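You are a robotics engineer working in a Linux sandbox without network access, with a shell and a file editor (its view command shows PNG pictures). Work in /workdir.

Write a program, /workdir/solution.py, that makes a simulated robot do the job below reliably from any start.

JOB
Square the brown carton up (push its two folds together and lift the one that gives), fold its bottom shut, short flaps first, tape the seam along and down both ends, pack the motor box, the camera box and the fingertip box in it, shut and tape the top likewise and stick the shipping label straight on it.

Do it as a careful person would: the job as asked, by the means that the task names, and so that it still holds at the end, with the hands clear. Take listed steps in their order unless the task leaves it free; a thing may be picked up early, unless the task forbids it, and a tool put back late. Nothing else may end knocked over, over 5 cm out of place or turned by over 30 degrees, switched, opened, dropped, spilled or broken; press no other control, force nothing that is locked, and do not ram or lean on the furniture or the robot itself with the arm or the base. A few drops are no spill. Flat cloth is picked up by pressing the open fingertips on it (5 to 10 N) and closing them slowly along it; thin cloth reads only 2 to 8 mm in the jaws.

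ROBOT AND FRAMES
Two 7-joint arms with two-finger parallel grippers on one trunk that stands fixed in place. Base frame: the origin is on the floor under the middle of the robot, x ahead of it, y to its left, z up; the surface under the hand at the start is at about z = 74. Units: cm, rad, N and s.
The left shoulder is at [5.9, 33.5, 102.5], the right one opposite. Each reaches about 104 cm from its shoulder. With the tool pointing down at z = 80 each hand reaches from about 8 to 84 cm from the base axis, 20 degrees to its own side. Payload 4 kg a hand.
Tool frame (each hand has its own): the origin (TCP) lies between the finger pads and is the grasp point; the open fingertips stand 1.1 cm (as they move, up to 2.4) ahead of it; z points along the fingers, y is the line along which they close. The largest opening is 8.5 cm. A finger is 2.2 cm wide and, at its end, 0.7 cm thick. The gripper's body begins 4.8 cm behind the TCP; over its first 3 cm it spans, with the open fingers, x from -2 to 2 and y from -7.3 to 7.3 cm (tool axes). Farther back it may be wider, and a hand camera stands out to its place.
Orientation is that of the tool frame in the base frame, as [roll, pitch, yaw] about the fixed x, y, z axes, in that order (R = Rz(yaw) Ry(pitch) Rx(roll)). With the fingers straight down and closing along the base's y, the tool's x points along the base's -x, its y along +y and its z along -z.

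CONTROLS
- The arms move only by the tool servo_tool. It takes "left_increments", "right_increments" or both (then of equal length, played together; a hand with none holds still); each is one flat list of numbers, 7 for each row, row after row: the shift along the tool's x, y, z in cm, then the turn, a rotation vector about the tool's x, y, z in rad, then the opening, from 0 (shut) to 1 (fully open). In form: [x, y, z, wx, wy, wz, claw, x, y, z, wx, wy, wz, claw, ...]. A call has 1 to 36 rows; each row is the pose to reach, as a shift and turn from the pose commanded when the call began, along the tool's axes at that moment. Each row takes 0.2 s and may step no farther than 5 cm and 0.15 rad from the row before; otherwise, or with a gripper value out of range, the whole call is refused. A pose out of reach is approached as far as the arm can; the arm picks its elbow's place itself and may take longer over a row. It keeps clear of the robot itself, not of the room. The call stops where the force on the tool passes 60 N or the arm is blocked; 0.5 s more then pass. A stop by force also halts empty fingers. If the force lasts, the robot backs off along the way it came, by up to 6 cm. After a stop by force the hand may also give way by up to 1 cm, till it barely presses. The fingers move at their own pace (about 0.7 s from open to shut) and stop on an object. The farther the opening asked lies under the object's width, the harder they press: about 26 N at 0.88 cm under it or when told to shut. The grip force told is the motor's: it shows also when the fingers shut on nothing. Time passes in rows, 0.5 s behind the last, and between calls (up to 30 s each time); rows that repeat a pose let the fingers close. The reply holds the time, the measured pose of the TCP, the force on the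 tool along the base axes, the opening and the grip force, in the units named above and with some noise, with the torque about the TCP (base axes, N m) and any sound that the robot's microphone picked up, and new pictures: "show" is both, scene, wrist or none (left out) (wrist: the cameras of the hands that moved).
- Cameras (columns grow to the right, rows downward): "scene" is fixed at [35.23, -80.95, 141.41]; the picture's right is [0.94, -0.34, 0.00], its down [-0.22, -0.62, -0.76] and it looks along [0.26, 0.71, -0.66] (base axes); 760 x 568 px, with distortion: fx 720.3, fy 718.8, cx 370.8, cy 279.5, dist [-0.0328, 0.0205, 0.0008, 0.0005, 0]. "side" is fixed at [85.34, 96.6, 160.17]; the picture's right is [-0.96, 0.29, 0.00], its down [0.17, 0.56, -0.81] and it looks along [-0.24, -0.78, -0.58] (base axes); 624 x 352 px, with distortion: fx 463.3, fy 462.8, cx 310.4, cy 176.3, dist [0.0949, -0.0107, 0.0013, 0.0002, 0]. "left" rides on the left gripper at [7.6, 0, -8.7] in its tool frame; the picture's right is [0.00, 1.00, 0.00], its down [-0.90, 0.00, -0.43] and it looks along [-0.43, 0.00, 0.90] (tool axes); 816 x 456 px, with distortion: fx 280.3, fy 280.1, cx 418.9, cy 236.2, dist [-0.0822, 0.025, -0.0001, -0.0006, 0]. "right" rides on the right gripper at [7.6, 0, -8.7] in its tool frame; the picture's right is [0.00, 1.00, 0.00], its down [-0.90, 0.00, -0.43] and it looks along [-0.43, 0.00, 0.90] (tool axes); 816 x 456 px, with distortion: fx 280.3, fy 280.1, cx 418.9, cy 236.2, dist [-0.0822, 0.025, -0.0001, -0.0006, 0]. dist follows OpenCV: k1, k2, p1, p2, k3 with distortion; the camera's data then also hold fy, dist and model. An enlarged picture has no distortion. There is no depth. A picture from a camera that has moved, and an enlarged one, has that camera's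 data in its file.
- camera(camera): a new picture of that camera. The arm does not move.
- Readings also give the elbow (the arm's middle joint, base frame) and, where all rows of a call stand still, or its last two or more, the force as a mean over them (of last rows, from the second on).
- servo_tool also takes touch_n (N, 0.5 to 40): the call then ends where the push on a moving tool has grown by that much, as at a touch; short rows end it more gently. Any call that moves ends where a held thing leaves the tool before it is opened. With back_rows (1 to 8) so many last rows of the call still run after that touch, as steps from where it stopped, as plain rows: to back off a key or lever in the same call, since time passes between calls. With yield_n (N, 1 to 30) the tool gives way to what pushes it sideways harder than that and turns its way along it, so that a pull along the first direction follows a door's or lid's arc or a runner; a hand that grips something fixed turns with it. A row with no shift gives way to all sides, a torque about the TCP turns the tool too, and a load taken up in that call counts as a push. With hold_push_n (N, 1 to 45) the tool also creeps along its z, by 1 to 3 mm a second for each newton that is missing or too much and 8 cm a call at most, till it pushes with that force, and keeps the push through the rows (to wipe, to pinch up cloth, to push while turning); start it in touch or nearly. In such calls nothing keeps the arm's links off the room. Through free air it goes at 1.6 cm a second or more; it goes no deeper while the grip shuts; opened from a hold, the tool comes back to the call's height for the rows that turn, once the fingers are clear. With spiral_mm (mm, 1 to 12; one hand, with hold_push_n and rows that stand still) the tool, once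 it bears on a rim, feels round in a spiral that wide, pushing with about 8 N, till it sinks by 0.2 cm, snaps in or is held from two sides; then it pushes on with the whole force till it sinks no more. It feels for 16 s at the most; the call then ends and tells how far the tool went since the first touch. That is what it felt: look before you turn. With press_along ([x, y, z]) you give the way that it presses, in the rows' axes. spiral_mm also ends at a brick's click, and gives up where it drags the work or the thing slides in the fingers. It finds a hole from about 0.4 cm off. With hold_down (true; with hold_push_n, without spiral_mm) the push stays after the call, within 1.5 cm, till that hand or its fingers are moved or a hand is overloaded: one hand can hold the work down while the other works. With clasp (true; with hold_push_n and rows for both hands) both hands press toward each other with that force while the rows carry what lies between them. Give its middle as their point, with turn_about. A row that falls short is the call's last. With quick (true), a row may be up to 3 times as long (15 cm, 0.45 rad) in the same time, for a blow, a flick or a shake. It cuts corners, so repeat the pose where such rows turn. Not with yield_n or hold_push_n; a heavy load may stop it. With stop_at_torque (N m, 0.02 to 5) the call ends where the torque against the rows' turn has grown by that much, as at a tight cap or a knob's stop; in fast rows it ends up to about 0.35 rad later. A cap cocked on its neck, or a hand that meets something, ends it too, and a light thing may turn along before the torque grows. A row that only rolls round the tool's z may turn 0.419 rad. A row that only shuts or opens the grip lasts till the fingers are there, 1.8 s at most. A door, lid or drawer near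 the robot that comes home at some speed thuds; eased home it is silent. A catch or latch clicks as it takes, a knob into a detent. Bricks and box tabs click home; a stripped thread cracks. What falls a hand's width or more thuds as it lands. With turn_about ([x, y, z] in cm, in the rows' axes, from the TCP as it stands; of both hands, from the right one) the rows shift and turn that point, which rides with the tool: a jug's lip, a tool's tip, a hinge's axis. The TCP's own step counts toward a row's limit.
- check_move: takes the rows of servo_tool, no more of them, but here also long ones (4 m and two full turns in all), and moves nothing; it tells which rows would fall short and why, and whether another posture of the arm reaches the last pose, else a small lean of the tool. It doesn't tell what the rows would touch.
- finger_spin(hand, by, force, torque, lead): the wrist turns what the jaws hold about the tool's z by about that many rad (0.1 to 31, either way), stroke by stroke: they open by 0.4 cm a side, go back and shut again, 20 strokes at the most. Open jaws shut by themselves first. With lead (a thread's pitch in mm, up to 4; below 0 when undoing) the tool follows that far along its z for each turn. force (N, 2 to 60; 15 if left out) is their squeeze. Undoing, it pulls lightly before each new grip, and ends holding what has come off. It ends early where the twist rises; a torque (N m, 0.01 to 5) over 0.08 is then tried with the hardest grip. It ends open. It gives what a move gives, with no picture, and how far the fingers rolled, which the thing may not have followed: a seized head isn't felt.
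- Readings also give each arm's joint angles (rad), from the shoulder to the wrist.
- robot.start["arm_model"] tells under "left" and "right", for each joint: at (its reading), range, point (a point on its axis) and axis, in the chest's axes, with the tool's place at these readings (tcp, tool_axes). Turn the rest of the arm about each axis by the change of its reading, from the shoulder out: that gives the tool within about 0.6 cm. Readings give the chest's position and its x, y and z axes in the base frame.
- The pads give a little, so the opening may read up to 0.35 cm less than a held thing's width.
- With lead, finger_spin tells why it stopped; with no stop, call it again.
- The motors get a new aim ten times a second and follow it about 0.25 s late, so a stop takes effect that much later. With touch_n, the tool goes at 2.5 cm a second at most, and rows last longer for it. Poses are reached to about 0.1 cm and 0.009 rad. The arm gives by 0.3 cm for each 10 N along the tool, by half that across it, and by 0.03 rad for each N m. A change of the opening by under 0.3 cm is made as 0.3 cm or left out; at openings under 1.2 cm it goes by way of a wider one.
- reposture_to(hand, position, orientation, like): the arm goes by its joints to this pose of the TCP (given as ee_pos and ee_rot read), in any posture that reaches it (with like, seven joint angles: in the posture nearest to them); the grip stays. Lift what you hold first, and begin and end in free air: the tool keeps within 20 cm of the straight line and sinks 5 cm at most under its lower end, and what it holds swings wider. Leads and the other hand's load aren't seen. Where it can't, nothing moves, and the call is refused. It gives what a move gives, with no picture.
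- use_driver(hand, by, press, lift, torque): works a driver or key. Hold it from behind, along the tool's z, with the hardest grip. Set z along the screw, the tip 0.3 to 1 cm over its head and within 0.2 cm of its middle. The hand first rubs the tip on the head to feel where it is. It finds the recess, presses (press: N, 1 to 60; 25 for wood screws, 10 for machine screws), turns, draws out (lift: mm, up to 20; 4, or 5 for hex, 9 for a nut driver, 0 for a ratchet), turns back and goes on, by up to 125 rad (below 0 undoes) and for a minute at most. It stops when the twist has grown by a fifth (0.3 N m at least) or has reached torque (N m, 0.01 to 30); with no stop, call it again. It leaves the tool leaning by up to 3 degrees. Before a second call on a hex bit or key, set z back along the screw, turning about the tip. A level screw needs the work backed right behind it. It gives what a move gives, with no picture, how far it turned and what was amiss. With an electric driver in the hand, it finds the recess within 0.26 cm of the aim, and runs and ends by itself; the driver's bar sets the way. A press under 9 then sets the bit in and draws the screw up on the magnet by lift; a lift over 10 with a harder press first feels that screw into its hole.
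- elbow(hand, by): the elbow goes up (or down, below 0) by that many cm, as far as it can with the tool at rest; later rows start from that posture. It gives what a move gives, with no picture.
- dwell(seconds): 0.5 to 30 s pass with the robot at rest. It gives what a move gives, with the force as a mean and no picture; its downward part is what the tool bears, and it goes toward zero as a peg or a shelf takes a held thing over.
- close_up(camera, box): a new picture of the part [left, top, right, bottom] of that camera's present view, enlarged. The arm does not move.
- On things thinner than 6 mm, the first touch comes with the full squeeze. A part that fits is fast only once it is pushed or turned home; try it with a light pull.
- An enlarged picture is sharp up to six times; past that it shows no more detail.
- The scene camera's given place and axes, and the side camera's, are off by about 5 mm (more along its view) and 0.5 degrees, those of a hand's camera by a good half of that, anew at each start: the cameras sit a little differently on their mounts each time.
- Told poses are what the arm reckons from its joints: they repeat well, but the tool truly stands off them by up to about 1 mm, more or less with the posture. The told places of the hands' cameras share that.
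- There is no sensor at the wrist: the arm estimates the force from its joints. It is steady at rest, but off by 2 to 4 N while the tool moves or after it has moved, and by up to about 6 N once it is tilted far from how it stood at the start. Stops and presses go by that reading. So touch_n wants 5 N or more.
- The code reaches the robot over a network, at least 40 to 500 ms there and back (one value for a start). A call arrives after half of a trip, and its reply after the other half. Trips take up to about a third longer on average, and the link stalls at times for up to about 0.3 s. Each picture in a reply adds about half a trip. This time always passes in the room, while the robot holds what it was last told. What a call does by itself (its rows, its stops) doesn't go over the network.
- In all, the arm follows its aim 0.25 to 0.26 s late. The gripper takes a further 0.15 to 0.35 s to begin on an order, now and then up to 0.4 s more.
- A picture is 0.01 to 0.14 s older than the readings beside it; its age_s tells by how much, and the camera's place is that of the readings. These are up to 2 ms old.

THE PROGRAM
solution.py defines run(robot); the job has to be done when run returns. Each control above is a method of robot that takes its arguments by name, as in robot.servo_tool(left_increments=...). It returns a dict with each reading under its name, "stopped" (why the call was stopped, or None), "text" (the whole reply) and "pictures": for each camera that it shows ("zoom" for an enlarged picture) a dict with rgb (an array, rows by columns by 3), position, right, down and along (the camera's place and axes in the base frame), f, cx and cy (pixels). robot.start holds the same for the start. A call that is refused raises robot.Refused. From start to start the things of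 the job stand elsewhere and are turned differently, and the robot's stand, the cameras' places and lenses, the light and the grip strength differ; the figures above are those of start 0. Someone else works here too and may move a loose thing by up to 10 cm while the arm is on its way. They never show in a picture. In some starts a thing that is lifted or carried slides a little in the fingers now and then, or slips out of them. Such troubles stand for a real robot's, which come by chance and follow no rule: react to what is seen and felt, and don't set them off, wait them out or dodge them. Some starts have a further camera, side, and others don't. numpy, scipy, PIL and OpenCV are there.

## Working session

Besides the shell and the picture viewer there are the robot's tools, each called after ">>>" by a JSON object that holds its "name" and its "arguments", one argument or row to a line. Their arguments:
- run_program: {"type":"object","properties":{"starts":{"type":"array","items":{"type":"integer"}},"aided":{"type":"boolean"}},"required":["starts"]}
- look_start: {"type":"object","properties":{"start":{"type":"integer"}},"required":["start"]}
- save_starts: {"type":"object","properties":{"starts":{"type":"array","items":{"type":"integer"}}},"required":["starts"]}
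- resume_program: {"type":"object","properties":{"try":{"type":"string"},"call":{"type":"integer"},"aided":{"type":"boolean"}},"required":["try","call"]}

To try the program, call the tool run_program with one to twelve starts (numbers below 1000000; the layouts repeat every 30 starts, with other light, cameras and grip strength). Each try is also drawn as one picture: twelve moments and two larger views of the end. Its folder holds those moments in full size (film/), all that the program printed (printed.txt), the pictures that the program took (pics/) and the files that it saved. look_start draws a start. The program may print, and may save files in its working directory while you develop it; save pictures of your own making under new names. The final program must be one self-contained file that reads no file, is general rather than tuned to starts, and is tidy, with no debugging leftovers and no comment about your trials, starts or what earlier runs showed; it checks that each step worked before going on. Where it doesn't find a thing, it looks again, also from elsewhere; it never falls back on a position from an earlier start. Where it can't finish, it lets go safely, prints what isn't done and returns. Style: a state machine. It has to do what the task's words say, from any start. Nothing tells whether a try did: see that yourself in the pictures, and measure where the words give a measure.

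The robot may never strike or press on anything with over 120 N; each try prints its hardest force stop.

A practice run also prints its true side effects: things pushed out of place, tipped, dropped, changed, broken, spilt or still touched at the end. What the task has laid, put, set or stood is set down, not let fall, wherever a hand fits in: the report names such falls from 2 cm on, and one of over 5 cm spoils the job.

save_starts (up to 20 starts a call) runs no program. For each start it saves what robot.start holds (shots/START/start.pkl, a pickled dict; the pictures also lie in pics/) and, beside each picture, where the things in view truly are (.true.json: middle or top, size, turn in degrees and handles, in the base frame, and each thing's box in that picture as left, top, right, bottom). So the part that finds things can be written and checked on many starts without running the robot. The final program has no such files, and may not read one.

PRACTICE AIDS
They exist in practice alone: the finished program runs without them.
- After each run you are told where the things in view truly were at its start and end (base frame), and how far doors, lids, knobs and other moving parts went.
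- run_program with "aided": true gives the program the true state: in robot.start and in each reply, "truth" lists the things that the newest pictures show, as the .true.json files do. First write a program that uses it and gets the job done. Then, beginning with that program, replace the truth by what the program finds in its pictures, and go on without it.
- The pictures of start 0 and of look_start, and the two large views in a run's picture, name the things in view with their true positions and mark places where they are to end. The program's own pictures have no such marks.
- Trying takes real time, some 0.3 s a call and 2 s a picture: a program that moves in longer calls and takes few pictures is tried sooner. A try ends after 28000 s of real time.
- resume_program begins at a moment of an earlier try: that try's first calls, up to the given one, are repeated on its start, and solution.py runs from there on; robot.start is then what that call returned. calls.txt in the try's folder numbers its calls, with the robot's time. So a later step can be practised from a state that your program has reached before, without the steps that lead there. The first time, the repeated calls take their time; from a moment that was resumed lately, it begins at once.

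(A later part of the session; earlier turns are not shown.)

```bash
cd /workdir; cat parts/e_paths.py
```

```text
# ------------------------------------------------------------------------------------------------- paths

CAMERA = np.array([7.6, 0, -8.7])
Grip = namedtuple("Grip", "along high lean side camera", defaults=(0, -1))
GUN_GRIP = Grip(-5.8, 0.5, 45.0)
GUN_BALLS = np.array([(ROLL[0] + 2.7 * cos(a), ROLL[1] + 2.7 * sin(a), 0, 2.9) for a in range(0, 360, 60)]
                     + [(*ROLLER[:2], z, 1.4) for z in (-1.4, 1.4)] + [(11, -2.5, 0, 2.6)] + [(x, -1.75, 0, 1.6) for x in (-14, -11)])
# The roller's way, for a shut carton, stretch by stretch: along u, above the top, and the gun's slope.
TAPE_WAY = {"near": [(-18, -3, 84), (-14, -7.5, 86)], "start": [(-11.5, -7.5, 86)], "foot": [(-11.5, -4.5, 84)],
            "up": [(-11.5, -1, 82), (-11.5, 0, 80), (-11.1, 0.5, 78), (-10.2, 0.75, 75)],
            "first third": [(-3, 0.7, 62)], "second third": [(3.5, 0.6, 52)], "last third": [(10, 0.5, 42)],
            "past": [(11.6, 0.8, 42), (12.6, 0.7, 42)], "over": [(12.7, -0.6, 42)], "in": [(11.6, -1.2, 42)], "down": [(11.6, -3.3, 42)],
            "cut": [(11.6, -5.4, 42), (11.6, -5.4, 52)], "away": [(14.5, -5.4, 50), (14, 6, 55)]}
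# How the left hand holds the carton meanwhile: ahead of the gun, beside it, and behind it.
TAPE_HOLDS = {"ahead": dict(spots=[(7, 0)], turns=[0], leans=[35, 45, 55], cameras=[-1, 1], opening=1.0, depth=1.3),
              "beside": dict(spots=[(5, 7.2), (0, 7.2), (-4, 7.2)], turns=[15, 30, 50], leans=[50, 63], cameras=[-1], opening=0.0, depth=1.1),
              "behind": dict(spots=[(-7, 0), (-3, 0), (-5, 2.5), (-1, 3.5)], turns=[0, 20, 40], leans=[30, 18, 45], cameras=[-1, 1], opening=1.0, depth=1.4)}
# For each side that the gun may be held from: the rolls at which it is let go, so that it tips towards its proper side.
TIPPING = {0: (0,), 90: (40, 50), -90: (-30, -42), -180: (-90, -102)}
# Where each box may go: along u and along v.
SLOTS = {"motor box": [(3.3, 4.0)], "camera box": [(3.3, -4.3)], "fingertip box": [(-3.3, -2.0), (-3.3, 0.0), (-3.3, 2.0)]}
CARTON_FLOOR = 0.8


def above(pose, height):
    return shifted(pose, Z * height)


def edge_at(point, R, towards, opening=0.0, short=0.0):
    """Like tips_at, for that edge of the fingertips which faces a direction."""
    return shifted(tips_at(point, R, opening, short), -R[:, 0] * 1.1 * np.sign(R[:, 0] @ towards))


def sights(target, azimuth, elevation, distance, rolls=(0, 90, 180, 270)):
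    """Options for a hand whose camera looks at a point from about that direction."""
    options = []
    for aside, higher, roll in product((-25, 0, 25), (-10, 0, 12), rolls):
        out, up = yawed(azimuth + aside) @ X, elevation + higher
        back = out * cos(up) + Z * sin(up)
        R = aimed(-back, Z * cos(up) - out * sin(up)) @ rot(Z, roll) @ rot(Y, 12)
        options.append((abs(aside) / 40 + abs(higher) / 25, [Pose(target + back * distance - R @ CAMERA, R, 0.5)]))
    return options


def resting_on(point, R, opening=0.0):
    """The pose that puts the lowest edge of the fingertips at the level of a point, above it."""
    return above(tips_at(point, R, opening), 1.1 * abs(R[2, 0]) + 0.7 * abs(R[2, 1]))


def on_bench(point, height):
    return np.array([point[0], point[1], TABLE + height])


def drag_options(hand, shoulder, start, goal):
    """A fingertip presses on the flat carton and goes along with it."""
    options = []
    for (u, v), lean, roll in product(((13, 0), (13, -7), (8, -7)), (5, 22, 40), (0, 90, 180, 270)):
        points = [on_bench(carton.at(SIDE[hand] * u, v), 0.55) for carton in (start, goal)]
        R = leaning(unit((shoulder - points[0]) * [1, 1, 0]), lean) @ rot(Z, roll)
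        first, last = (resting_on(point, yawed(turn) @ R) for point, turn in zip(points, (0, goal.yaw - start.yaw)))
        options.append((lean / 30 + (13 - u - v) / 12, [above(first, 12), above(first, 1.5), first, last, above(last, 12)]))
    return options


def opening_options(hand, carton, shift):
    """The left fingertip stops the left fold while the right one pushes the right fold in and lifts it.

    Both hands go `shift` to the right with the open carton.
    """
    stages = [(2, 0), (3, 1.4), (6, 1.4), (15, 1.3), (30, 0.7), (45, 0.5), (60, 0.5), (75, 0.5), (92, 0.5), (70, 0.3), (50, 0.3), (32, -0.3), (24, -1.2)]
    u, options = carton.u, []
    slides = [-u * shift * share for share in (0, 0, 0, 0, 0, 0.3, 0.7, 1, 1, 1, 1, 1, 1)]

    def left_fold(skew, press, v, camera, tilt):
        lean = np.interp(skew, [15, 60], [6, 30 if camera > 0 else 45])
        R = rot(u, np.interp(skew, [15, 45], [0, -tilt])) @ leaning(u, lean, camera)
        return edge_at(on_bench(carton.at(20.1 - press, v), 0.2 + 2.2 * (sin(lean) - sin(6)) + 0.7 * abs(R[2, 1])), R, -u)

    def right_fold(skew, press, v):
        hinge, push = on_bench(carton.at(-1.9, v), 0.65), 0.45 * skew
        point = hinge + u * (press * cos(push) - 18.2 * cos(skew)) + Z * (18.2 * sin(skew) - 0.6 * press * sin(push))
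        return edge_at(point, leaning(u, np.interp(skew, [2, 90], [6, 35]), -1), u, short=1.0)

    for v, camera, tilt in product((0, -2, 2, -3.6, 3.6), *(((1, -1), (0, 22)) if hand == "left" else ((-1,), (0,)))):
        if hand == "left":
            outside, path = left_fold(0, -1.5, v, camera, 0), [left_fold(*stage, v, camera, tilt) for stage in stages]
        else:
            outside, path = edge_at(on_bench(carton.at(-21.6, v), 0.3), leaning(u, 6, -1), u), [right_fold(*stage, v) for stage in stages]
        path = [shifted(pose, slide) for pose, slide in zip(path, slides)]
        options.append((abs(v) / 4 + tilt / 40, [above(outside, 14), above(outside, 1.8), outside, *path, above(path[-1], 14)]))
    return options


def behind_right_wall(carton, skew, v, lean, camera):
    """The right fingertip hooked behind the upper edge of the lying carton's right wall, with the walls at that angle."""
    def up_the_wall(angle):
        return Z * sin(angle) - carton.u * cos(angle)

    edge = on_bench(carton.at(HALF_V * cos(carton.skew) - HALF_U, v), 0.25) + up_the_wall(skew) * 18.5 + up_the_wall(skew - 90) * BOARD / 2
    return edge_at(edge - up_the_wall(max(skew, 90 - lean)) * 2.6, leaning(carton.u, -lean, camera), carton.u)


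def overbend_options(hand, carton):
    """The left fingertip pins the lowest bottom flap while the right one folds the walls far past square."""
    options = []
    if hand == "right":
        for v, lean, camera in product((0, -2.5), (20, 10), (-1, 1)):
            path = [behind_right_wall(carton, skew, v, lean, camera) for skew in (*np.linspace(carton.skew, 131, 7), 141, 110, 78)]
            clear = shifted(path[0], -carton.u * 2.6)
            options.append((abs(v) / 4 + (20 - lean) / 10, [above(clear, 10), clear, clear, *path, *[above(path[-1], 10)] * 2]))
        return options
    for u, turn, (lean, camera) in product((-2, -4.5), (0, 10, 22, -10), ((44, 1), (48, 1), (62, -1))):
        out = yawed(-turn) @ -carton.v
        pin = edge_at(on_bench(carton.at(9.1 * cos(carton.skew) + u, -12.5), BOARD - 0.95), leaning(out, lean, camera), -Z)
        ready, away = shifted(pin, out * 2.5 + Z * 2.8), shifted(pin, out * 7 + Z * 14)
        options.append((abs(turn - 10) / 40 - (u + 2) / 8 + (lean - 44) / 16, [away, ready, *[pin] * 11, ready, away]))
    return options


def carry_stages(start, goal):
    return [start._replace(**dict(zip(("x", "y", "yaw", "roll"), values))) for values in np.linspace(start[:4], goal[:4], 7)]


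def carry_options(hand, start, goal):
    """Two fingertips on each end wall lift the carton, roll it and set it down."""
    roll, options = goal.roll - start.roll, []
    frames = [(carton.centre, yawed(carton.yaw), carton.roll - start.roll) for carton in carry_stages(start, goal)]
    for lean, (splay, camera) in product((-85, -70, -55, -40, -25), ((35, 1), (45, 1), (56, 1), (50, -1), (60, -1))):
        def clasp(stage, half, lift):
            centre, R, rolled = frames[stage]
            out, back = R[:, 1] * SIDE[hand], R @ rot(Y, lean + rolled + (max(-roll, 0) if roll else 45)) @ Z
            tool = aimed(-back * cos(splay) - out * sin(splay), out * camera)
            return edge_at(centre + out * half + Z * lift, tool, -out, 0.5)

        options.append((0, [clasp(0, 14.5, 13), clasp(0, 14, 0), clasp(0, 10.7, 0), *(clasp(stage, 10.7, 2) for stage in range(7)),
                            clasp(6, 10.7, 0.7), clasp(6, 10.7, -0.2), clasp(6, 14, 0), clasp(6, 14.5, 13)]))
    return options


def on_flap(hinge, out, angle, radius, R, short):
    """A fingertip on the outside of a flap that stands at that angle from upright."""
    return tips_at(hinge + (Z * cos(angle) - out * sin(angle)) * radius + (out * cos(angle) + Z * sin(angle)) * 1.35, R, short=short)


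def short_flap_options(hand, carton, angle):
    """A fingertip folds a short flap that far in, so that its crease takes a set."""
    out, options = carton.u * SIDE[hand], []
    hinge, angles = carton.at(up=5.3) + out * 11, [-20, *np.linspace(0, angle, 9), *np.linspace(angle, 50, 5)[1:]]
    for tilt in (0, 10):
        path = [on_flap(hinge, out, a, 6.5, rot(carton.u, -tilt) @ leaning(out, np.interp(a, [0, 90, 120, 140, 160], [45, 20, 15, 7, 0])), 0.8) for a in angles]
        options.append((tilt / 10, [above(path[0], 10), *path, above(path[-1], 12)]))
    return options


def long_flap_options(hand, carton, u, angle, cameras=(1,)):
    """A fingertip folds a long flap down and lets it rise again: the left hand the near one, the right hand the far one."""
    out, options = -carton.v * SIDE[hand], []
    hinge = carton.at(u * SIDE[hand], up=5.1) + out * 9.2
    angles = [-20, 0, 15, 30, 50, 70, angle, 70, 35]
    for lean, tilt, camera in product((0, 12, -12), (14, 26), cameras):
        R = rot(carton.v, -tilt * SIDE[hand]) @ leaning(out, lean + (30 if hand == "left" else 0), camera)
        path = [on_flap(hinge, out, a, np.interp(a, [-20, 0, 15, 30, 90], [7.6, 7.8, 7.3, 6.8, 5.5]), R, 1.0) for a in angles]
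        options.append((abs(lean) / 20 + tilt / 25, [above(path[0], 9), *path, above(path[-1], 9)]))
    return options


def short_flap_hold(carton):
    """The open right hand presses both short flaps down, on the far half of the opening."""
    down = tips_at(carton.at(v=4, up=SHORT_HINGE + 0.55), aimed(-Z, -carton.v), 1.0)
    return [above(down, 13), above(down, 4), down]


def hold_options(carton, spots, turns, leans, cameras, opening, depth):
    """The left fingertips press on the shut flaps; the hand leans to the left, and by `turn` to the far side."""
    options = []
    for (u, v), turn, lean, camera in product(spots, turns, leans, cameras):
        down = resting_on(carton.at(u, v, SHUT_TOP - depth), leaning(yawed(-turn) @ carton.u, lean, camera), opening)
        options.append((abs(lean - leans[0]) / 20 + abs(v - spots[0][1]) / 3, [above(down, 6 + 7 * opening), above(down, depth + 1.2), down]))
    return options


def hand_on_gun(grip):
    """The right hand's place and orientation in the gun's own axes; a grip's side is the gun's roll when the hand is above it."""
    R = rot(X, -grip.side)
    return HANDLE * Y + X * grip.along + R[:, 2] * grip.high, R @ leaning(-X, grip.lean, grip.camera)


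def holding_gun(origin, axes, grip, opening=0.0):
    p, R = hand_on_gun(grip)
    return Pose(origin + axes @ p, axes @ R, opening)


def gun_taking(place, grip):
    down = holding_gun(*frame_of(place, GUN_LEVEL), grip, 0.7)
    return [above(down, 12), above(down, 5), down]


def makeshift_grips(place):
    """Grips, with their costs, on a gun that lies on another side or so that the proper grip is out of reach."""
    (origin, R), grips = frame_of(place, GUN_LEVEL), []
    for lean, camera, back in product((45, 25, 0, -20), (-1, 1), (0, 2.5)):
        along = -6.2 - abs(lean) / 40 - back
        height = origin[2] + R[2] @ (HANDLE * Y + X * along) - TABLE
        grips.append((5 + (45 - lean) / 40 + camera / 2 + back / 2, Grip(along, max(0.3, 2.9 - height), lean, wrap(90 * round(place.roll / 90)), camera)))
    return grips


def gun_returns(home, grip):
    """Options to lay the gun down and leave it."""
    options, points = [], np.vstack([np.vstack(solids) for _, solids in GUN_BACK])
    for roll, turn in product(TIPPING[grip.side], (0, 20, -20, 45, -45, 75, -75) if grip.side else (0, 15, -15)):
        origin, R = frame_of(home._replace(yaw=home.yaw + turn, roll=roll), TABLE)
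        down = holding_gun(origin - Z * (points @ R[2]).min(), R, grip)
        out = opened(shifted(down, -down.R[:, 2] * 5), 0.55) if grip.side else opened(above(down, 3), 0.7)
        options.append((abs(turn) / (25 if grip.side else 4), [above(down, 11), above(down, 5), down, out, above(out, 13)]))
    return options


def gun_load(grip):
    p, R = hand_on_gun(grip)
    return np.c_[(GUN_BALLS[:, :3] - p) @ R, GUN_BALLS[:, 3]]


def taping(carton, way, grip):
    path = []
    for u, up, slope in way:
        x, y = -carton.u * cos(slope) - Z * sin(slope), Z * cos(slope) - carton.u * sin(slope)
        axes = np.stack([x, y, np.cross(x, y)], 1)
        path.append(holding_gun(carton.at(u, up=SHUT_TOP + up) - axes @ ROLLER, axes, grip))
    return path


def holding_box(name, place, lean, offset, margin):
    """A hand round a box, its camera along the box's x and leaning that way, `margin` wider open than the box."""
    _, width, height = BOXES[name]
    origin, R = frame_of(place, TABLE + height - 0.3)
    return Pose(origin + R[:, 0] * offset, leaning(R[:, 0], lean), (width + margin) / STROKE)


def slots_for(name, carton, packed):
    """The places for a box in the carton: its own slots or, where a fallen box lies in them, those with most room."""
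    length, width, _ = BOXES[name]
    inside = [solid for other, place in packed.items() for solid in blocks_of(other, place)]
    cover = np.array(list(product(np.linspace(-0.5, 0.5, 7) * length, np.linspace(-0.5, 0.5, 7) * (width + 2), (0,)))) @ yawed(carton.yaw).T
    slots = [(owner, on_bench(carton.at(u, np.clip(v, length / 2 - 8, 8 - length / 2)), 2)) for owner in SLOTS for u, v in SLOTS[owner]]
    costs = [0.15 * (owner != name) + (gap_to_blocks(np.pad(middle + cover, ((0, 0), (0, 1)))[:, None], inside) < 0).mean() for owner, middle in slots]
    return [Place(*middle[:2], carton.yaw, CARTON_FLOOR) for (_, middle), cost in zip(slots, costs) if cost < min(costs) + 0.03]


def pull_options(point, shift):
    """A fingertip presses on a point and draws it along."""
    options = []
    for (way, lean), roll in product([(0, 0), *product((90, 135, 180, 225, 270), (25,))], range(0, 360, 45)):
        down = resting_on(point - Z * 0.35, leaning(yawed(way) @ X, lean) @ rot(Z, roll))
        options.append((lean / 25, [above(down, 12), above(down, 1.5), down, shifted(down, shift), shifted(down, shift + Z * 12)]))
    return options


def box_load(name, lean, offset):
    length, width, height = BOXES[name]
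    centres = [(x - offset, 0, 0.3 - height / 2) for x in np.array([-1, 0, 1]) * (length / 2 - 1.5)]
    return np.c_[np.array(centres) @ leaning(X, lean), np.full(3, width / 2 + 0.5)]


def holding_label(edge, way, back, up, pitch, turn, camera, opening):
    """A hand whose flat jaws hold the label's near strip; the tips are `back` before and `up` above a point."""
    fingers = way * cos(pitch) - Z * sin(pitch)
    R = aimed(fingers, np.cross(Z, way) * camera) @ rot(Y, turn * camera)
    return Pose(edge - way * back + Z * up - R[:, 2] * finger_reach(0), R, opening)


def label_taking(place, turn, camera):
    origin, R = frame_of(place, FEEDER_TOP + 0.15)
    return [holding_label(origin - R[:, 0] * (LABEL_LENGTH / 2 - 1.5), R[:, 0], back, up, pitch, turn, camera, opening)
            for back, up, pitch, opening in ((5, 9, 15, 0.3), (4, 1, 15, 0.3), (0, 0, 15, 0.3), (-0.3, 2, 25, 0), (1, 5, 25, 0), (6, 9, 25, 0), (7, 15, 25, 0))]


def label_laying(middle, way, turn, camera):
    return [holding_label(middle + way * LABEL_LENGTH / 2, way, back, up, pitch, turn, camera, opening)
            for back, up, pitch, opening in ((7.5, 14, 25, 0), (7.5, 6.7, 25, 0), (8.6, 4.5, 25, 0), (9.3, 2.8, 25, 0), (9.6, 1.8, 28, 0),
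                                             (14, 2.2, 28, 0.25), (16, 12, 28, 0.25))]


def press_options(points, out):
    """A fingertip presses on some points in turn."""
    options = []
    for turn, lean, camera in product((0, 40, -40), (25, 12), (1, -1)):
        R = leaning(yawed(turn) @ out, lean, camera)
        downs = [resting_on(point - Z * 0.6, R) for point in points]
        path = [pose for down in downs for pose in (above(down, 1.8), down, above(down, 1.8))]
        options.append((abs(turn) / 80, [above(path[0], 9), *path, above(path[-1], 9)]))
    return options
```

```bash
cd /workdir; sed -n 1,480p parts/f_job.py
```

```text
# --------------------------------------------------------------------------------------------------- job

# Where the arms reach all round the carton with ease, and the narrower range in which they can tape it: middle and spread.
HANDY = np.array([[47.0, -19.0, 8.0], [10, 12, 16]])
HANDY_FOR_TAPE = np.array([[48.0, -18.0, 17.0], [5, 8, 7]])
SHIFTS = (0, 3, 6, 9)
FLAPS = dict.fromkeys(("left", "right", "near", "far"), 8)
STEPS = ["square the carton", "fold the bottom shut", "tape the bottom", *(f"pack the {name}" for name in BOXES),
         "shut the top", "tape the top", "stick the label on"]


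def moved(first, second, period=360, slack=1.0):
    """Whether two places differ by more than looking twice would explain, times `slack`."""
    return np.hypot(first.x - second.x, first.y - second.y) > 1.2 * slack or abs(wrap(first.yaw - second.yaw, period)) > 8 * slack


def skewed(carton, skew):
    """The lying carton with its walls at another angle and its lowest wall where it is."""
    x, y, _ = carton.at(HALF_V * (cos(carton.skew) - cos(skew)))
    return carton._replace(x=x, y=y, skew=skew)


def opened_up(flat, shift):
    x, y, _ = flat.at(-shift)
    return skewed(flat._replace(x=x, y=y), 28)


Held = namedtuple("Held", "name width way_back")


class Job:
    """The state machine. Each state looks first, acts, and returns the next state; on Trouble it is tried again."""

    def __init__(self, robot):
        self.rig = Rig(robot)
        self.mounts, self.gains = dict.fromkeys(HANDS, np.zeros(6)), dict.fromkeys(HANDS, np.ones(3))
        self.bench, self.carton, self.places, self.packed = None, None, {}, {}
        self.held, self.grip, self.fallen = {}, None, set()
        self.gun_home, self.strips, self.taped = None, [], False
        self.visits, self.troubles, self.troubled, self.done = Counter(), Counter(), False, []

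    def run(self, state="survey"):
        while state:
            try:
                self.visits[state] += 1
                if self.visits[state] > 16:
                    break
                state, self.troubled = getattr(self, state)(), False
            except (Trouble, self.rig.robot.Refused) as trouble:
                print(f"{state}: {trouble}")
                key = state, len(self.done)
                self.troubles[key] += 1
                self.troubled = True
                self.back_off()
                if self.troubles[key] > 3:
                    break
        self.let_go()
        missing = [step for step in STEPS if step not in self.done]
        print("Not done: " + ", ".join(missing) + "." if missing else "The carton is packed, taped and labelled.")

    def finished(self, step):
        if step not in self.done:
            self.done.append(step)

    def took(self, hand, name, grip, load, way_back):
        self.held[hand], self.grip, self.rig.load[hand] = Held(name, self.rig.width(hand), way_back), grip, load
        self.fallen.discard(name)

    def emptied(self, hand):
        self.held.pop(hand, None)
        self.rig.load[hand] = NO_LOAD

    def still_holds(self, hand):
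        """Whether a hand's load is still in its jaws; if not, it has fallen about there."""
        if hand in self.held and self.rig.width(hand) < 0.6 * self.held[hand].width - 0.01:
            name, pose = self.held[hand].name, self.rig.pose(hand)
            print(f"The {name} has slipped from the jaws.")
            x, y, _ = pose.p + pose.R @ self.rig.load[hand][:, :3].mean(0)
            self.places[name] = Place(x, y, self.places[name].yaw)
            self.fallen.add(name)
            self.emptied(hand)
        return hand in self.held

    # Keeping clear

    def things(self, *but):
        but += tuple(held.name for held in self.held.values())
        return [solid for name, place in self.places.items() if name not in but for solid in blocks_of(name, place)]

    def around(self, *but):
        """The blocks of everything but the carton and the things named."""
        return self.bench.blocks + self.things(*but)

    def everything(self, *but):
        return self.around(*but) + [self.carton.bounds()]

    def back_off(self):
        """Draws the hands back and up from wherever they were interrupted."""
        for hand in HANDS:
            self.rig.resync(hand)
            pose = self.rig.aim[hand]
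            rise = min(16, 109 - pose.p[2])
            if self.still_holds(hand) and pose.p[2] < 120:
                rise = max(rise, 6)
            back = shifted(pose, -pose.R[:, 2] * 2)
            for _ in range(2):
                if rise < 1 or not self.rig.move({hand: [back, above(back, rise)]}, cm=2):
                    break

    def let_go(self):
        """Puts back what is still held and takes both hands away from the work."""
        try:
            for hand in filter(self.still_holds, HANDS):
                name, _, way_back = self.held[hand]
                if name == "gun":
                    self.return_gun()
                else:
                    plan = self.rig.plan(hand, [(0, way_back)], self.everything("feeder"))
                    self.rig.begin({hand: plan}, self.everything(), settle=False)
                    self.set_down(hand, plan)
            for hand in HANDS if self.carton else ():
                self.rig.park(hand, self.everything())
        except (Trouble, self.rig.robot.Refused) as trouble:
            print(f"clearing away: {trouble}")

    # Looking

    def snap(self, hand, load_hidden=True):
        picture = self.rig.note(self.rig.robot.camera(camera=hand))["pictures"][hand]
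        view = View(picture, np.vstack([self.rig.balls(each, self.rig.load[each] if load_hidden else NO_LOAD) for each in HANDS]))
        view.calibrate(self.mounts[hand], self.gains[hand])
        return view

    def look(self, options, blocks=None):
        """Pictures from the best of the options given for one hand or both."""
        blocks = blocks or self.everything()
        if len(options) == 2:
            plans = self.rig.plan_both(options, blocks)
        else:
            plans = {hand: self.rig.plan(hand, choices, blocks, load=self.rig.load[hand]) for hand, choices in options.items()}
        self.rig.begin(plans, blocks, settle=False)
        return [self.snap(hand) for hand in options]

    def watch(self, *guesses, **steps):
        """Looks at the carton from both sides and measures its place and the angles named in `steps`."""
        for azimuth, elevation, distance in ((105, 52, 42), (135, 62, 48)):
            views = self.look({hand: sights(self.carton.centre, self.carton.yaw + SIDE[hand] * azimuth, elevation, distance)
                               for hand in HANDS if hand not in self.held})
            match = Match(views, Carton.shape, self.things())
            fits = [match.fit(guess, {"x": 3, "y": 3, "yaw": 8, **steps}, 6) for guess in guesses or [self.carton]]
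            carton = max(fits, key=lambda fit: match.tally(fit)[0] if -5 < fit.skew < 135 else -np.inf)
            if match.agreement(carton) > 0.88:
                self.carton = carton
                return views
        raise Trouble("the carton is not seen as it should be")

    def confirm(self, *hands):
        """A last look from where the hands stand ready: the carton must still be where it was measured."""
        match = Match([self.snap(hand) for hand in hands or HANDS], Carton.shape, self.things())
        carton = match.fit(self.carton, {"x": 2, "y": 2, "yaw": 6}, 3, hold=600)
        if moved(carton, self.carton):
            self.carton = carton
            raise Trouble("the carton has been moved")

    def make_sure(self, name, hand):
        """A last look from where a hand stands ready: the thing must still be where it was found."""
        known = self.places[name]
        if not self.see(name, [self.snap(hand)]) or moved(known, self.places[name], 180 if name in BOXES else 360):
            raise Trouble(f"the {name} has been moved")

    def glance(self, target, azimuth, elevation, distance):
        """A picture of a point, by the hand on its side of the carton; none if that hand cannot get there."""
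        hand = "left" if target[1] > self.carton.y else "right"
        options = sights(target, SIDE[hand] * azimuth, elevation, distance)
        return self.look({hand: options}) if self.rig.rate(hand, options, self.everything()) else []

    def searching(self, name):
        """Pictures to find a thing in: from above its last place, from farther off, then from all sides of the carton."""
        last = np.array([*self.places[name][:2], KINDS[name].level])
        for sight in ((160, 74, 32), (100, 65, 44), (200, 60, 44)):
            yield from self.glance(last, *sight)
        for u, v, azimuth in ((-28, 0, 110), (28, 0, 110), (0, -14, 180), (0, 16, 60)):
            yield from self.glance(on_bench(self.carton.at(u, v), 3), azimuth, 68, 42)

    def look_for(self, name):
        if not any(self.see(name, [view]) for view in self.searching(name)):
            raise Trouble(f"the {name} is not seen")
        return self.places[name]

    def look_for_gun(self):
        """Finds the gun; one that has fallen or does not show as usual is measured from two sides."""
        views = []
        for view in self.searching("gun"):
            views.append(view)
            if "gun" not in self.fallen and self.see("gun", [view]):
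                return self.places["gun"]
            if self.see_fallen_gun(views[-2:]):
                middle = frame_of(self.places["gun"], GUN_LEVEL)[0]
                if self.see_fallen_gun(self.glance(middle, 70, 62, 30) + self.glance(middle, 165, 62, 30) + [view]):
                    return self.places["gun"]
        raise Trouble("the gun is not seen")

    def see_fallen_gun(self, views):
        things, top = self.things("gun"), self.carton.at(up=SHUT_TOP)[2] - TABLE
        place = find_fallen_gun(views, things + self.carton.blocks()) or find_fallen_gun(views, things, top)
        if place:
            self.places["gun"] = Place(*place[:3]) if lies_flat(place) else place
        return place is not None

    def see(self, name, views):
        """Updates a thing's place from pictures; False if they do not show it."""
        hiding = self.carton.blocks() if self.carton else []
        if name in BOXES:
            hiding += [solid for other in ("gun", "label", "tape roll") if other in self.places for solid in blocks_of(other, self.places[other])]
        place = find(name, views, hiding)
        if place:
            self.places[name] = place
            if name == "label":
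                self.places["feeder"] = place
        return place is not None

    def look_round(self):
        """Brings the places of the loose things up to date; those not seen keep their last place."""
        for hand, names in (("left", [name for name in ("label", *BOXES) if name in self.places]), ("right", ["gun"])):
            middle = np.mean([(*self.places[name][:2], TABLE + 3) for name in names], 0)
            views = self.look({hand: sights(middle, SIDE[hand] * 120, 72, 42)})
            for name in names:
                self.see(name, views)

    def survey(self):
        """Looks over the bench from several sides, finds how the cameras sit on their mounts, and finds the things."""
        rig, again = self.rig, self.visits["survey"] - 1
        unknown = [MAST, block((80, 0, 88), np.eye(3), (42, 200, 30)), block((45, 0, 80), np.eye(3), (60, 200, 14))]
        rig.play({hand: [opened(above(rig.aim[hand], max(0, 107 - rig.aim[hand].p[2])), 1.0)] for hand in HANDS})
        views = {hand: [self.snap(hand)] for hand in HANDS}
        for x, azimuth, elevation, roll in ((42, 180, 78, 180), (52, 170, 58, 180), (48, 90, 74, 0)):
            options = {hand: [option for option in sights(np.array([x, y + again * 5 * (-1) ** again, 76.0]), SIDE[hand] * azimuth, elevation, 47, (roll,))]
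                       for hand, y in (("left", 10), ("right", -42))}
            for hand, view in zip(HANDS, self.look(options, unknown)):
                views[hand].append(view)
        self.mounts, self.gains = find_mounts(views), {hand: colour_gain(views[hand]) for hand in HANDS}
        for hand in HANDS:
            for view in views[hand]:
                view.calibrate(self.mounts[hand], self.gains[hand])
        views = views["left"] + views["right"]
        self.bench, self.places = find_bench(views), {}
        unseen = [name for name in ("gun", "label", *BOXES) if not self.see(name, views)]
        self.places.update(find_bystanders(views))
        carton = find_flat_carton(views, self.things())
        unseen += ["bench"] * (self.bench is None) + ["carton"] * (carton is None)
        if unseen:
            raise Trouble("not seen: " + ", ".join(unseen))
        self.carton, self.gun_home = carton, self.places["gun"]
        return "place_flat"

    # Squaring the carton

    def placings(self, carton, places, wanted, front=0.5):
        """The cost of standing a carton at places: too near other things, or over the bench's edge."""
        gap, nearest = carton.gaps(places, self.around())
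        return crowding(gap, wanted) + 3 * np.maximum(self.bench.front + front - nearest, 0)

    def opening_costs(self, places):
        """Rough costs (places, SHIFTS) of opening the flat carton at places and sliding it right meanwhile."""
        flat, u = self.carton, np.c_[-sin(places[:, 2]), cos(places[:, 2]), np.zeros(len(places))]

        def finger_gaps(reach, heights):
            balls = [[[*on_bench(place + along * reach + [aside, 0, 0], height), 1.3] for height in heights]
                     for aside in (-3, 0, 3) for place, along in zip(places, u)]
            return gap_to_blocks(np.array(balls), self.around()).reshape(3, -1).max(0)

        cost = self.placings(flat, places, 2) + crowding(finger_gaps(22.7, (1.5, 4)), 2) + crowding(finger_gaps(-22.7, (1.5, 4)), 2)
        totals = []
        for shift in SHIFTS:
            front = places + u * (9.1 - shift)
            totals.append(self.placings(flat._replace(skew=135), front + u * 6.5, 2.5) + self.placings(flat._replace(skew=22), front - u * 8.6, 2.5)
                          + crowding(finger_gaps(-21.5 - shift, (7.5,)), 2) + np.linalg.norm(front[:, :2] - [49, -18], axis=1) ** 2 / 100 + shift / 12)
        return (cost + np.abs(places[:, 2]) / 10)[:, None] + np.transpose(totals)

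    def opening_plans(self, flat, shift):
        return self.rig.plan_both({hand: opening_options(hand, flat, shift) for hand in HANDS}, self.around(), tried=5)

    def best_opening(self, places, tries):
        """The best way to open and square the flat carton at one of some places: its cost, the carton there, and the shift."""
        def cost_at(way):
            flat = self.carton.moved_to(way)
            return cost_of(lambda: self.opening_plans(flat, way[3]), lambda: self.squaring_plans(opened_up(flat, way[3])))

        ways = np.array([(*place, shift) for place in places for shift in SHIFTS])
        cost, row = best_place(ways, self.opening_costs(places).ravel(), cost_at, tries, 7)
        return cost, self.carton.moved_to(ways[row or 0]), ways[row or 0, 3]

    def place_flat(self):
        """Drags the flat carton to where there is room to open it, unless it lies there."""
        if self.visits["place_flat"] > 1:
            self.watch()
        here = self.best_opening(np.array([self.carton[:3]]), 3)[0]
        if here < 7 + 2 * self.visits["place_flat"]:
            return "open_up"
        places = np.array(list(product(np.arange(self.bench.front + 15, self.bench.front + 23, 1.2), np.arange(-44, -12, 1.2), (-6, 0, 6))))
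        cost, goal, _ = self.best_opening(places, 6)
        if min(here, cost) == np.inf:
            raise Trouble("there is no room to open the carton")
        if here < cost + 1.5 * self.visits["place_flat"]:
            return "open_up"
        plans = self.rig.plan_both({hand: drag_options(hand, self.rig.arms[hand].shoulder, self.carton, goal) for hand in HANDS}, self.around())
        self.start(plans)
        self.play(plans, 1, 2)
        self.play(plans, 2, 3, cm=0.5, rest=1)
        self.play(plans, 3, 4, cm=1.2, rad=0.04)
        self.carton = goal
        self.play(plans, 4, 5)
        return "place_flat"

    def start(self, plans):
        """Brings the hands to the starts of their plans and makes sure of the carton."""
        self.rig.begin(plans, self.everything())
        self.confirm(*plans)

    def play(self, plans, first, end=None, **options):
        self.rig.play({hand: plan.path[first:end] for hand, plan in plans.items()}, **options)

    def open_up(self):
        """Pushes the two folds together and lifts the right one, which gives."""
        if self.visits["open_up"] > 1:
            self.watch(self.carton._replace(skew=FLAT), self.carton._replace(skew=25), skew=8)
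            if self.carton.skew > 16:
                return "square"
            self.carton = self.carton._replace(skew=max(self.carton.skew, FLAT))
        cost, _, shift = self.best_opening(np.array([self.carton[:3]]), 3)
        if cost == np.inf:
            return "place_flat"
        plans = self.opening_plans(self.carton, shift)
        self.start(plans)
        self.play(plans, 1, 2, cm=3)
        self.play(plans, 2, 7, cm=0.5, rad=0.05)
        self.play(plans, 7, 12, cm=1.2, rad=0.06, rest=5)
        self.play(plans, 12, 16, cm=1.2, rad=0.06)
        self.carton = opened_up(self.carton, shift)
        self.play(plans, 16)
        return "square"

    def squaring_plans(self, carton):
        swept = [solid for skew in np.linspace(carton.skew, 135, 4) for solid in skewed(carton, skew).blocks()[5:8]]
        return self.rig.pair({"left": self.rig.rate("left", overbend_options("left", carton), self.around() + swept, tried=12),
                              "right": self.rig.rate("right", overbend_options("right", carton), self.around())})

    def square(self):
        """Folds the walls far past square and holds them there, since they spring back, until they rest square."""
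        self.watch(*(skewed(self.carton, skew) for skew in (30, 60, 90)), skew=12)
        if self.carton.skew < 16:
            return "open_up"
        if self.carton.skew > 86:
            self.finished("square the carton")
            return "turn"
        plans = self.squaring_plans(self.carton)
        self.start(plans)
        self.play(plans, 1, 2, cm=2.5)
        self.play(plans, 2, 3, cm=0.6, rest=1)
        self.play(plans, 3, 10, cm=1.2, rest=2)
        for pose in between(*plans["right"].path[9:11], 7):
            if np.linalg.norm(self.rig.force("right")) < 13:
                self.rig.play({"right": [pose]}, rest=2)
        self.rig.wait(5)
        self.play(plans, 11, 13, cm=1.5)
        self.carton = skewed(self.carton, 90)
        self.play(plans, 13, cm=3)
        return "square"

    # Turning it over

    def station(self, roll, *works):
        """The best place for the carton in that attitude; works make the plans for what is to be done there, the last first."""
        carton, (middle, spread) = self.carton._replace(roll=roll), HANDY_FOR_TAPE if self.taping_plans in works else HANDY
        places = np.array(list(product(np.arange(38, 60, 2.0), np.arange(-36, -6, 2.0), (0, 7, 13, 18, 24))))
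        rough = self.placings(carton, places, 7, -0.5) + (((places - middle) / spread) ** 2).sum(1)

        def cost_at(place):
            goal = carton.moved_to(place)
            swept = max(self.placings(stage, [stage[:3]], 2, -9)[0] for stage in carry_stages(self.carton, goal)[1:-1])
            return swept + cost_of(*(partial(work, goal) for work in (*works, partial(self.carry_plans, self.carton))))

        cost, row = best_place(places, rough, cost_at, 8, 3 + 4.8 * len(works))
        if row is not None:
            return carton.moved_to(places[row])
        if len(works) < 2:
            raise Trouble("there is no place to work on the carton")
        return self.station(roll, *works[1:])

    def carry_plans(self, start, goal):
        return self.rig.plan_both({hand: carry_options(hand, start, goal) for hand in HANDS}, self.around(), tried=10)

    def rolling_plans(self, carton):
        return self.carry_plans(carton, carton._replace(roll=carton.roll + (-90 if carton.sealed else 90)))

    def carry(self, goal):
        plans = self.carry_plans(self.carton, goal)
        self.start(plans)
        self.play(plans, 1, 2)
        self.play(plans, 2, 3, cm=0.7, rest=2)
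        self.carton = goal
        self.play(plans, 3, 11, cm=1.5, rad=0.08)
        self.play(plans, 11, 12, cm=0.3)
        self.rig.release({hand: plan.path[12:13] for hand, plan in plans.items()}, cm=0.7)
        self.play(plans, 13)

    def turn(self):
        """Rolls the carton by quarter turns till the end to be worked on is up."""
        wanted = -90 if self.carton.sealed else 90
        if self.carton.sealed:
            views = self.watch()
            self.carton = Match(views, Carton.shape, self.things()).fit(as_tape_tells(views, self.carton), {"x": 1, "y": 1, "yaw": 3, **FLAPS})
        elif self.visits["turn"] > 1:
            self.watch(self.carton, self.carton._replace(roll=90 - self.carton.roll))
        if self.carton.roll == wanted:
            return "pack" if self.carton.sealed else "fold_short"
        roll = self.carton.roll + np.sign(wanted) * 90
        works = {90: (self.taping_plans, self.bottom_plans, self.short_plans), 0: (self.rolling_plans,),
                 -90: (self.taping_plans, self.top_plans, self.short_plans, self.packing_plans)}
        self.make_room(self.rolling_plans)
        self.carry(self.station(roll, *works[roll]))
        return "turn"

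    def make_room(self, work):
        """Moves the carton to a better place if the arms can hardly do a work on it where it stands."""
        key = work.__name__, len(self.done)
        if cost_of(partial(work, self.carton)) > 12 + 6 * self.visits[key]:
            self.visits[key] += 1
            self.carry(self.station(self.carton.roll, work))
            self.watch()

    # Folding the flaps

    def short_plans(self, carton):
        return self.rig.plan_both({hand: short_flap_options(hand, carton, 120 if carton.sealed else 163) for hand in HANDS}, self.around())

    def fold_short(self):
        """Folds both short flaps at once, so that the carton stays put; the bottom's so far that they stay in."""
        sealed = self.carton.sealed
        views = self.watch(left=15, right=15)
        if not sealed and min(self.carton.left, self.carton.right) > 45:
            self.carton = self.carton._replace(**{hand: short_flap_angle(views, self.carton, SIDE[hand]) for hand in HANDS})
        if min(self.carton.left, self.carton.right) > (52 if sealed else 87):
            return "fold_top" if sealed else "fold_bottom"
        self.make_room(self.short_plans)
        plans = self.short_plans(self.carton)
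        self.start(plans)
        self.play(plans, 1, 2)
        self.play(plans, 2, 11, cm=1.3)
        self.rig.wait(3)
        self.carton = self.carton.folded(63 if sealed else 95, 0)
        self.play(plans, 11, cm=2.5)
        return "fold_short"

    def flaps_folded(self):
        self.watch(near=15, far=15)
        return min(self.carton.near, self.carton.far) > 38

    def bottom_plans(self, carton):
        return self.rig.plan_both({hand: long_flap_options(hand, carton, 1.5, 96) for hand in HANDS}, self.around())

    def fold_bottom(self):
        """Folds both long flaps at once over the short ones."""
        if self.visits["fold_bottom"] > 1 and self.flaps_folded():
            self.finished("fold the bottom shut")
            return "fetch_gun"
        self.make_room(self.bottom_plans)
        plans = self.bottom_plans(self.carton)
        self.start(plans)
        self.play(plans, 1, 2)
        self.play(plans, 2, 8, cm=1.3)
        self.rig.wait(2)
        self.carton = self.carton.folded(92, 50)
        self.play(plans, 8, cm=2.5)
        return "fold_bottom"

    def top_plans(self, carton):
        """Plans for the left hand at the near flap, the right one on the short flaps, and the right one at the far flap."""
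```

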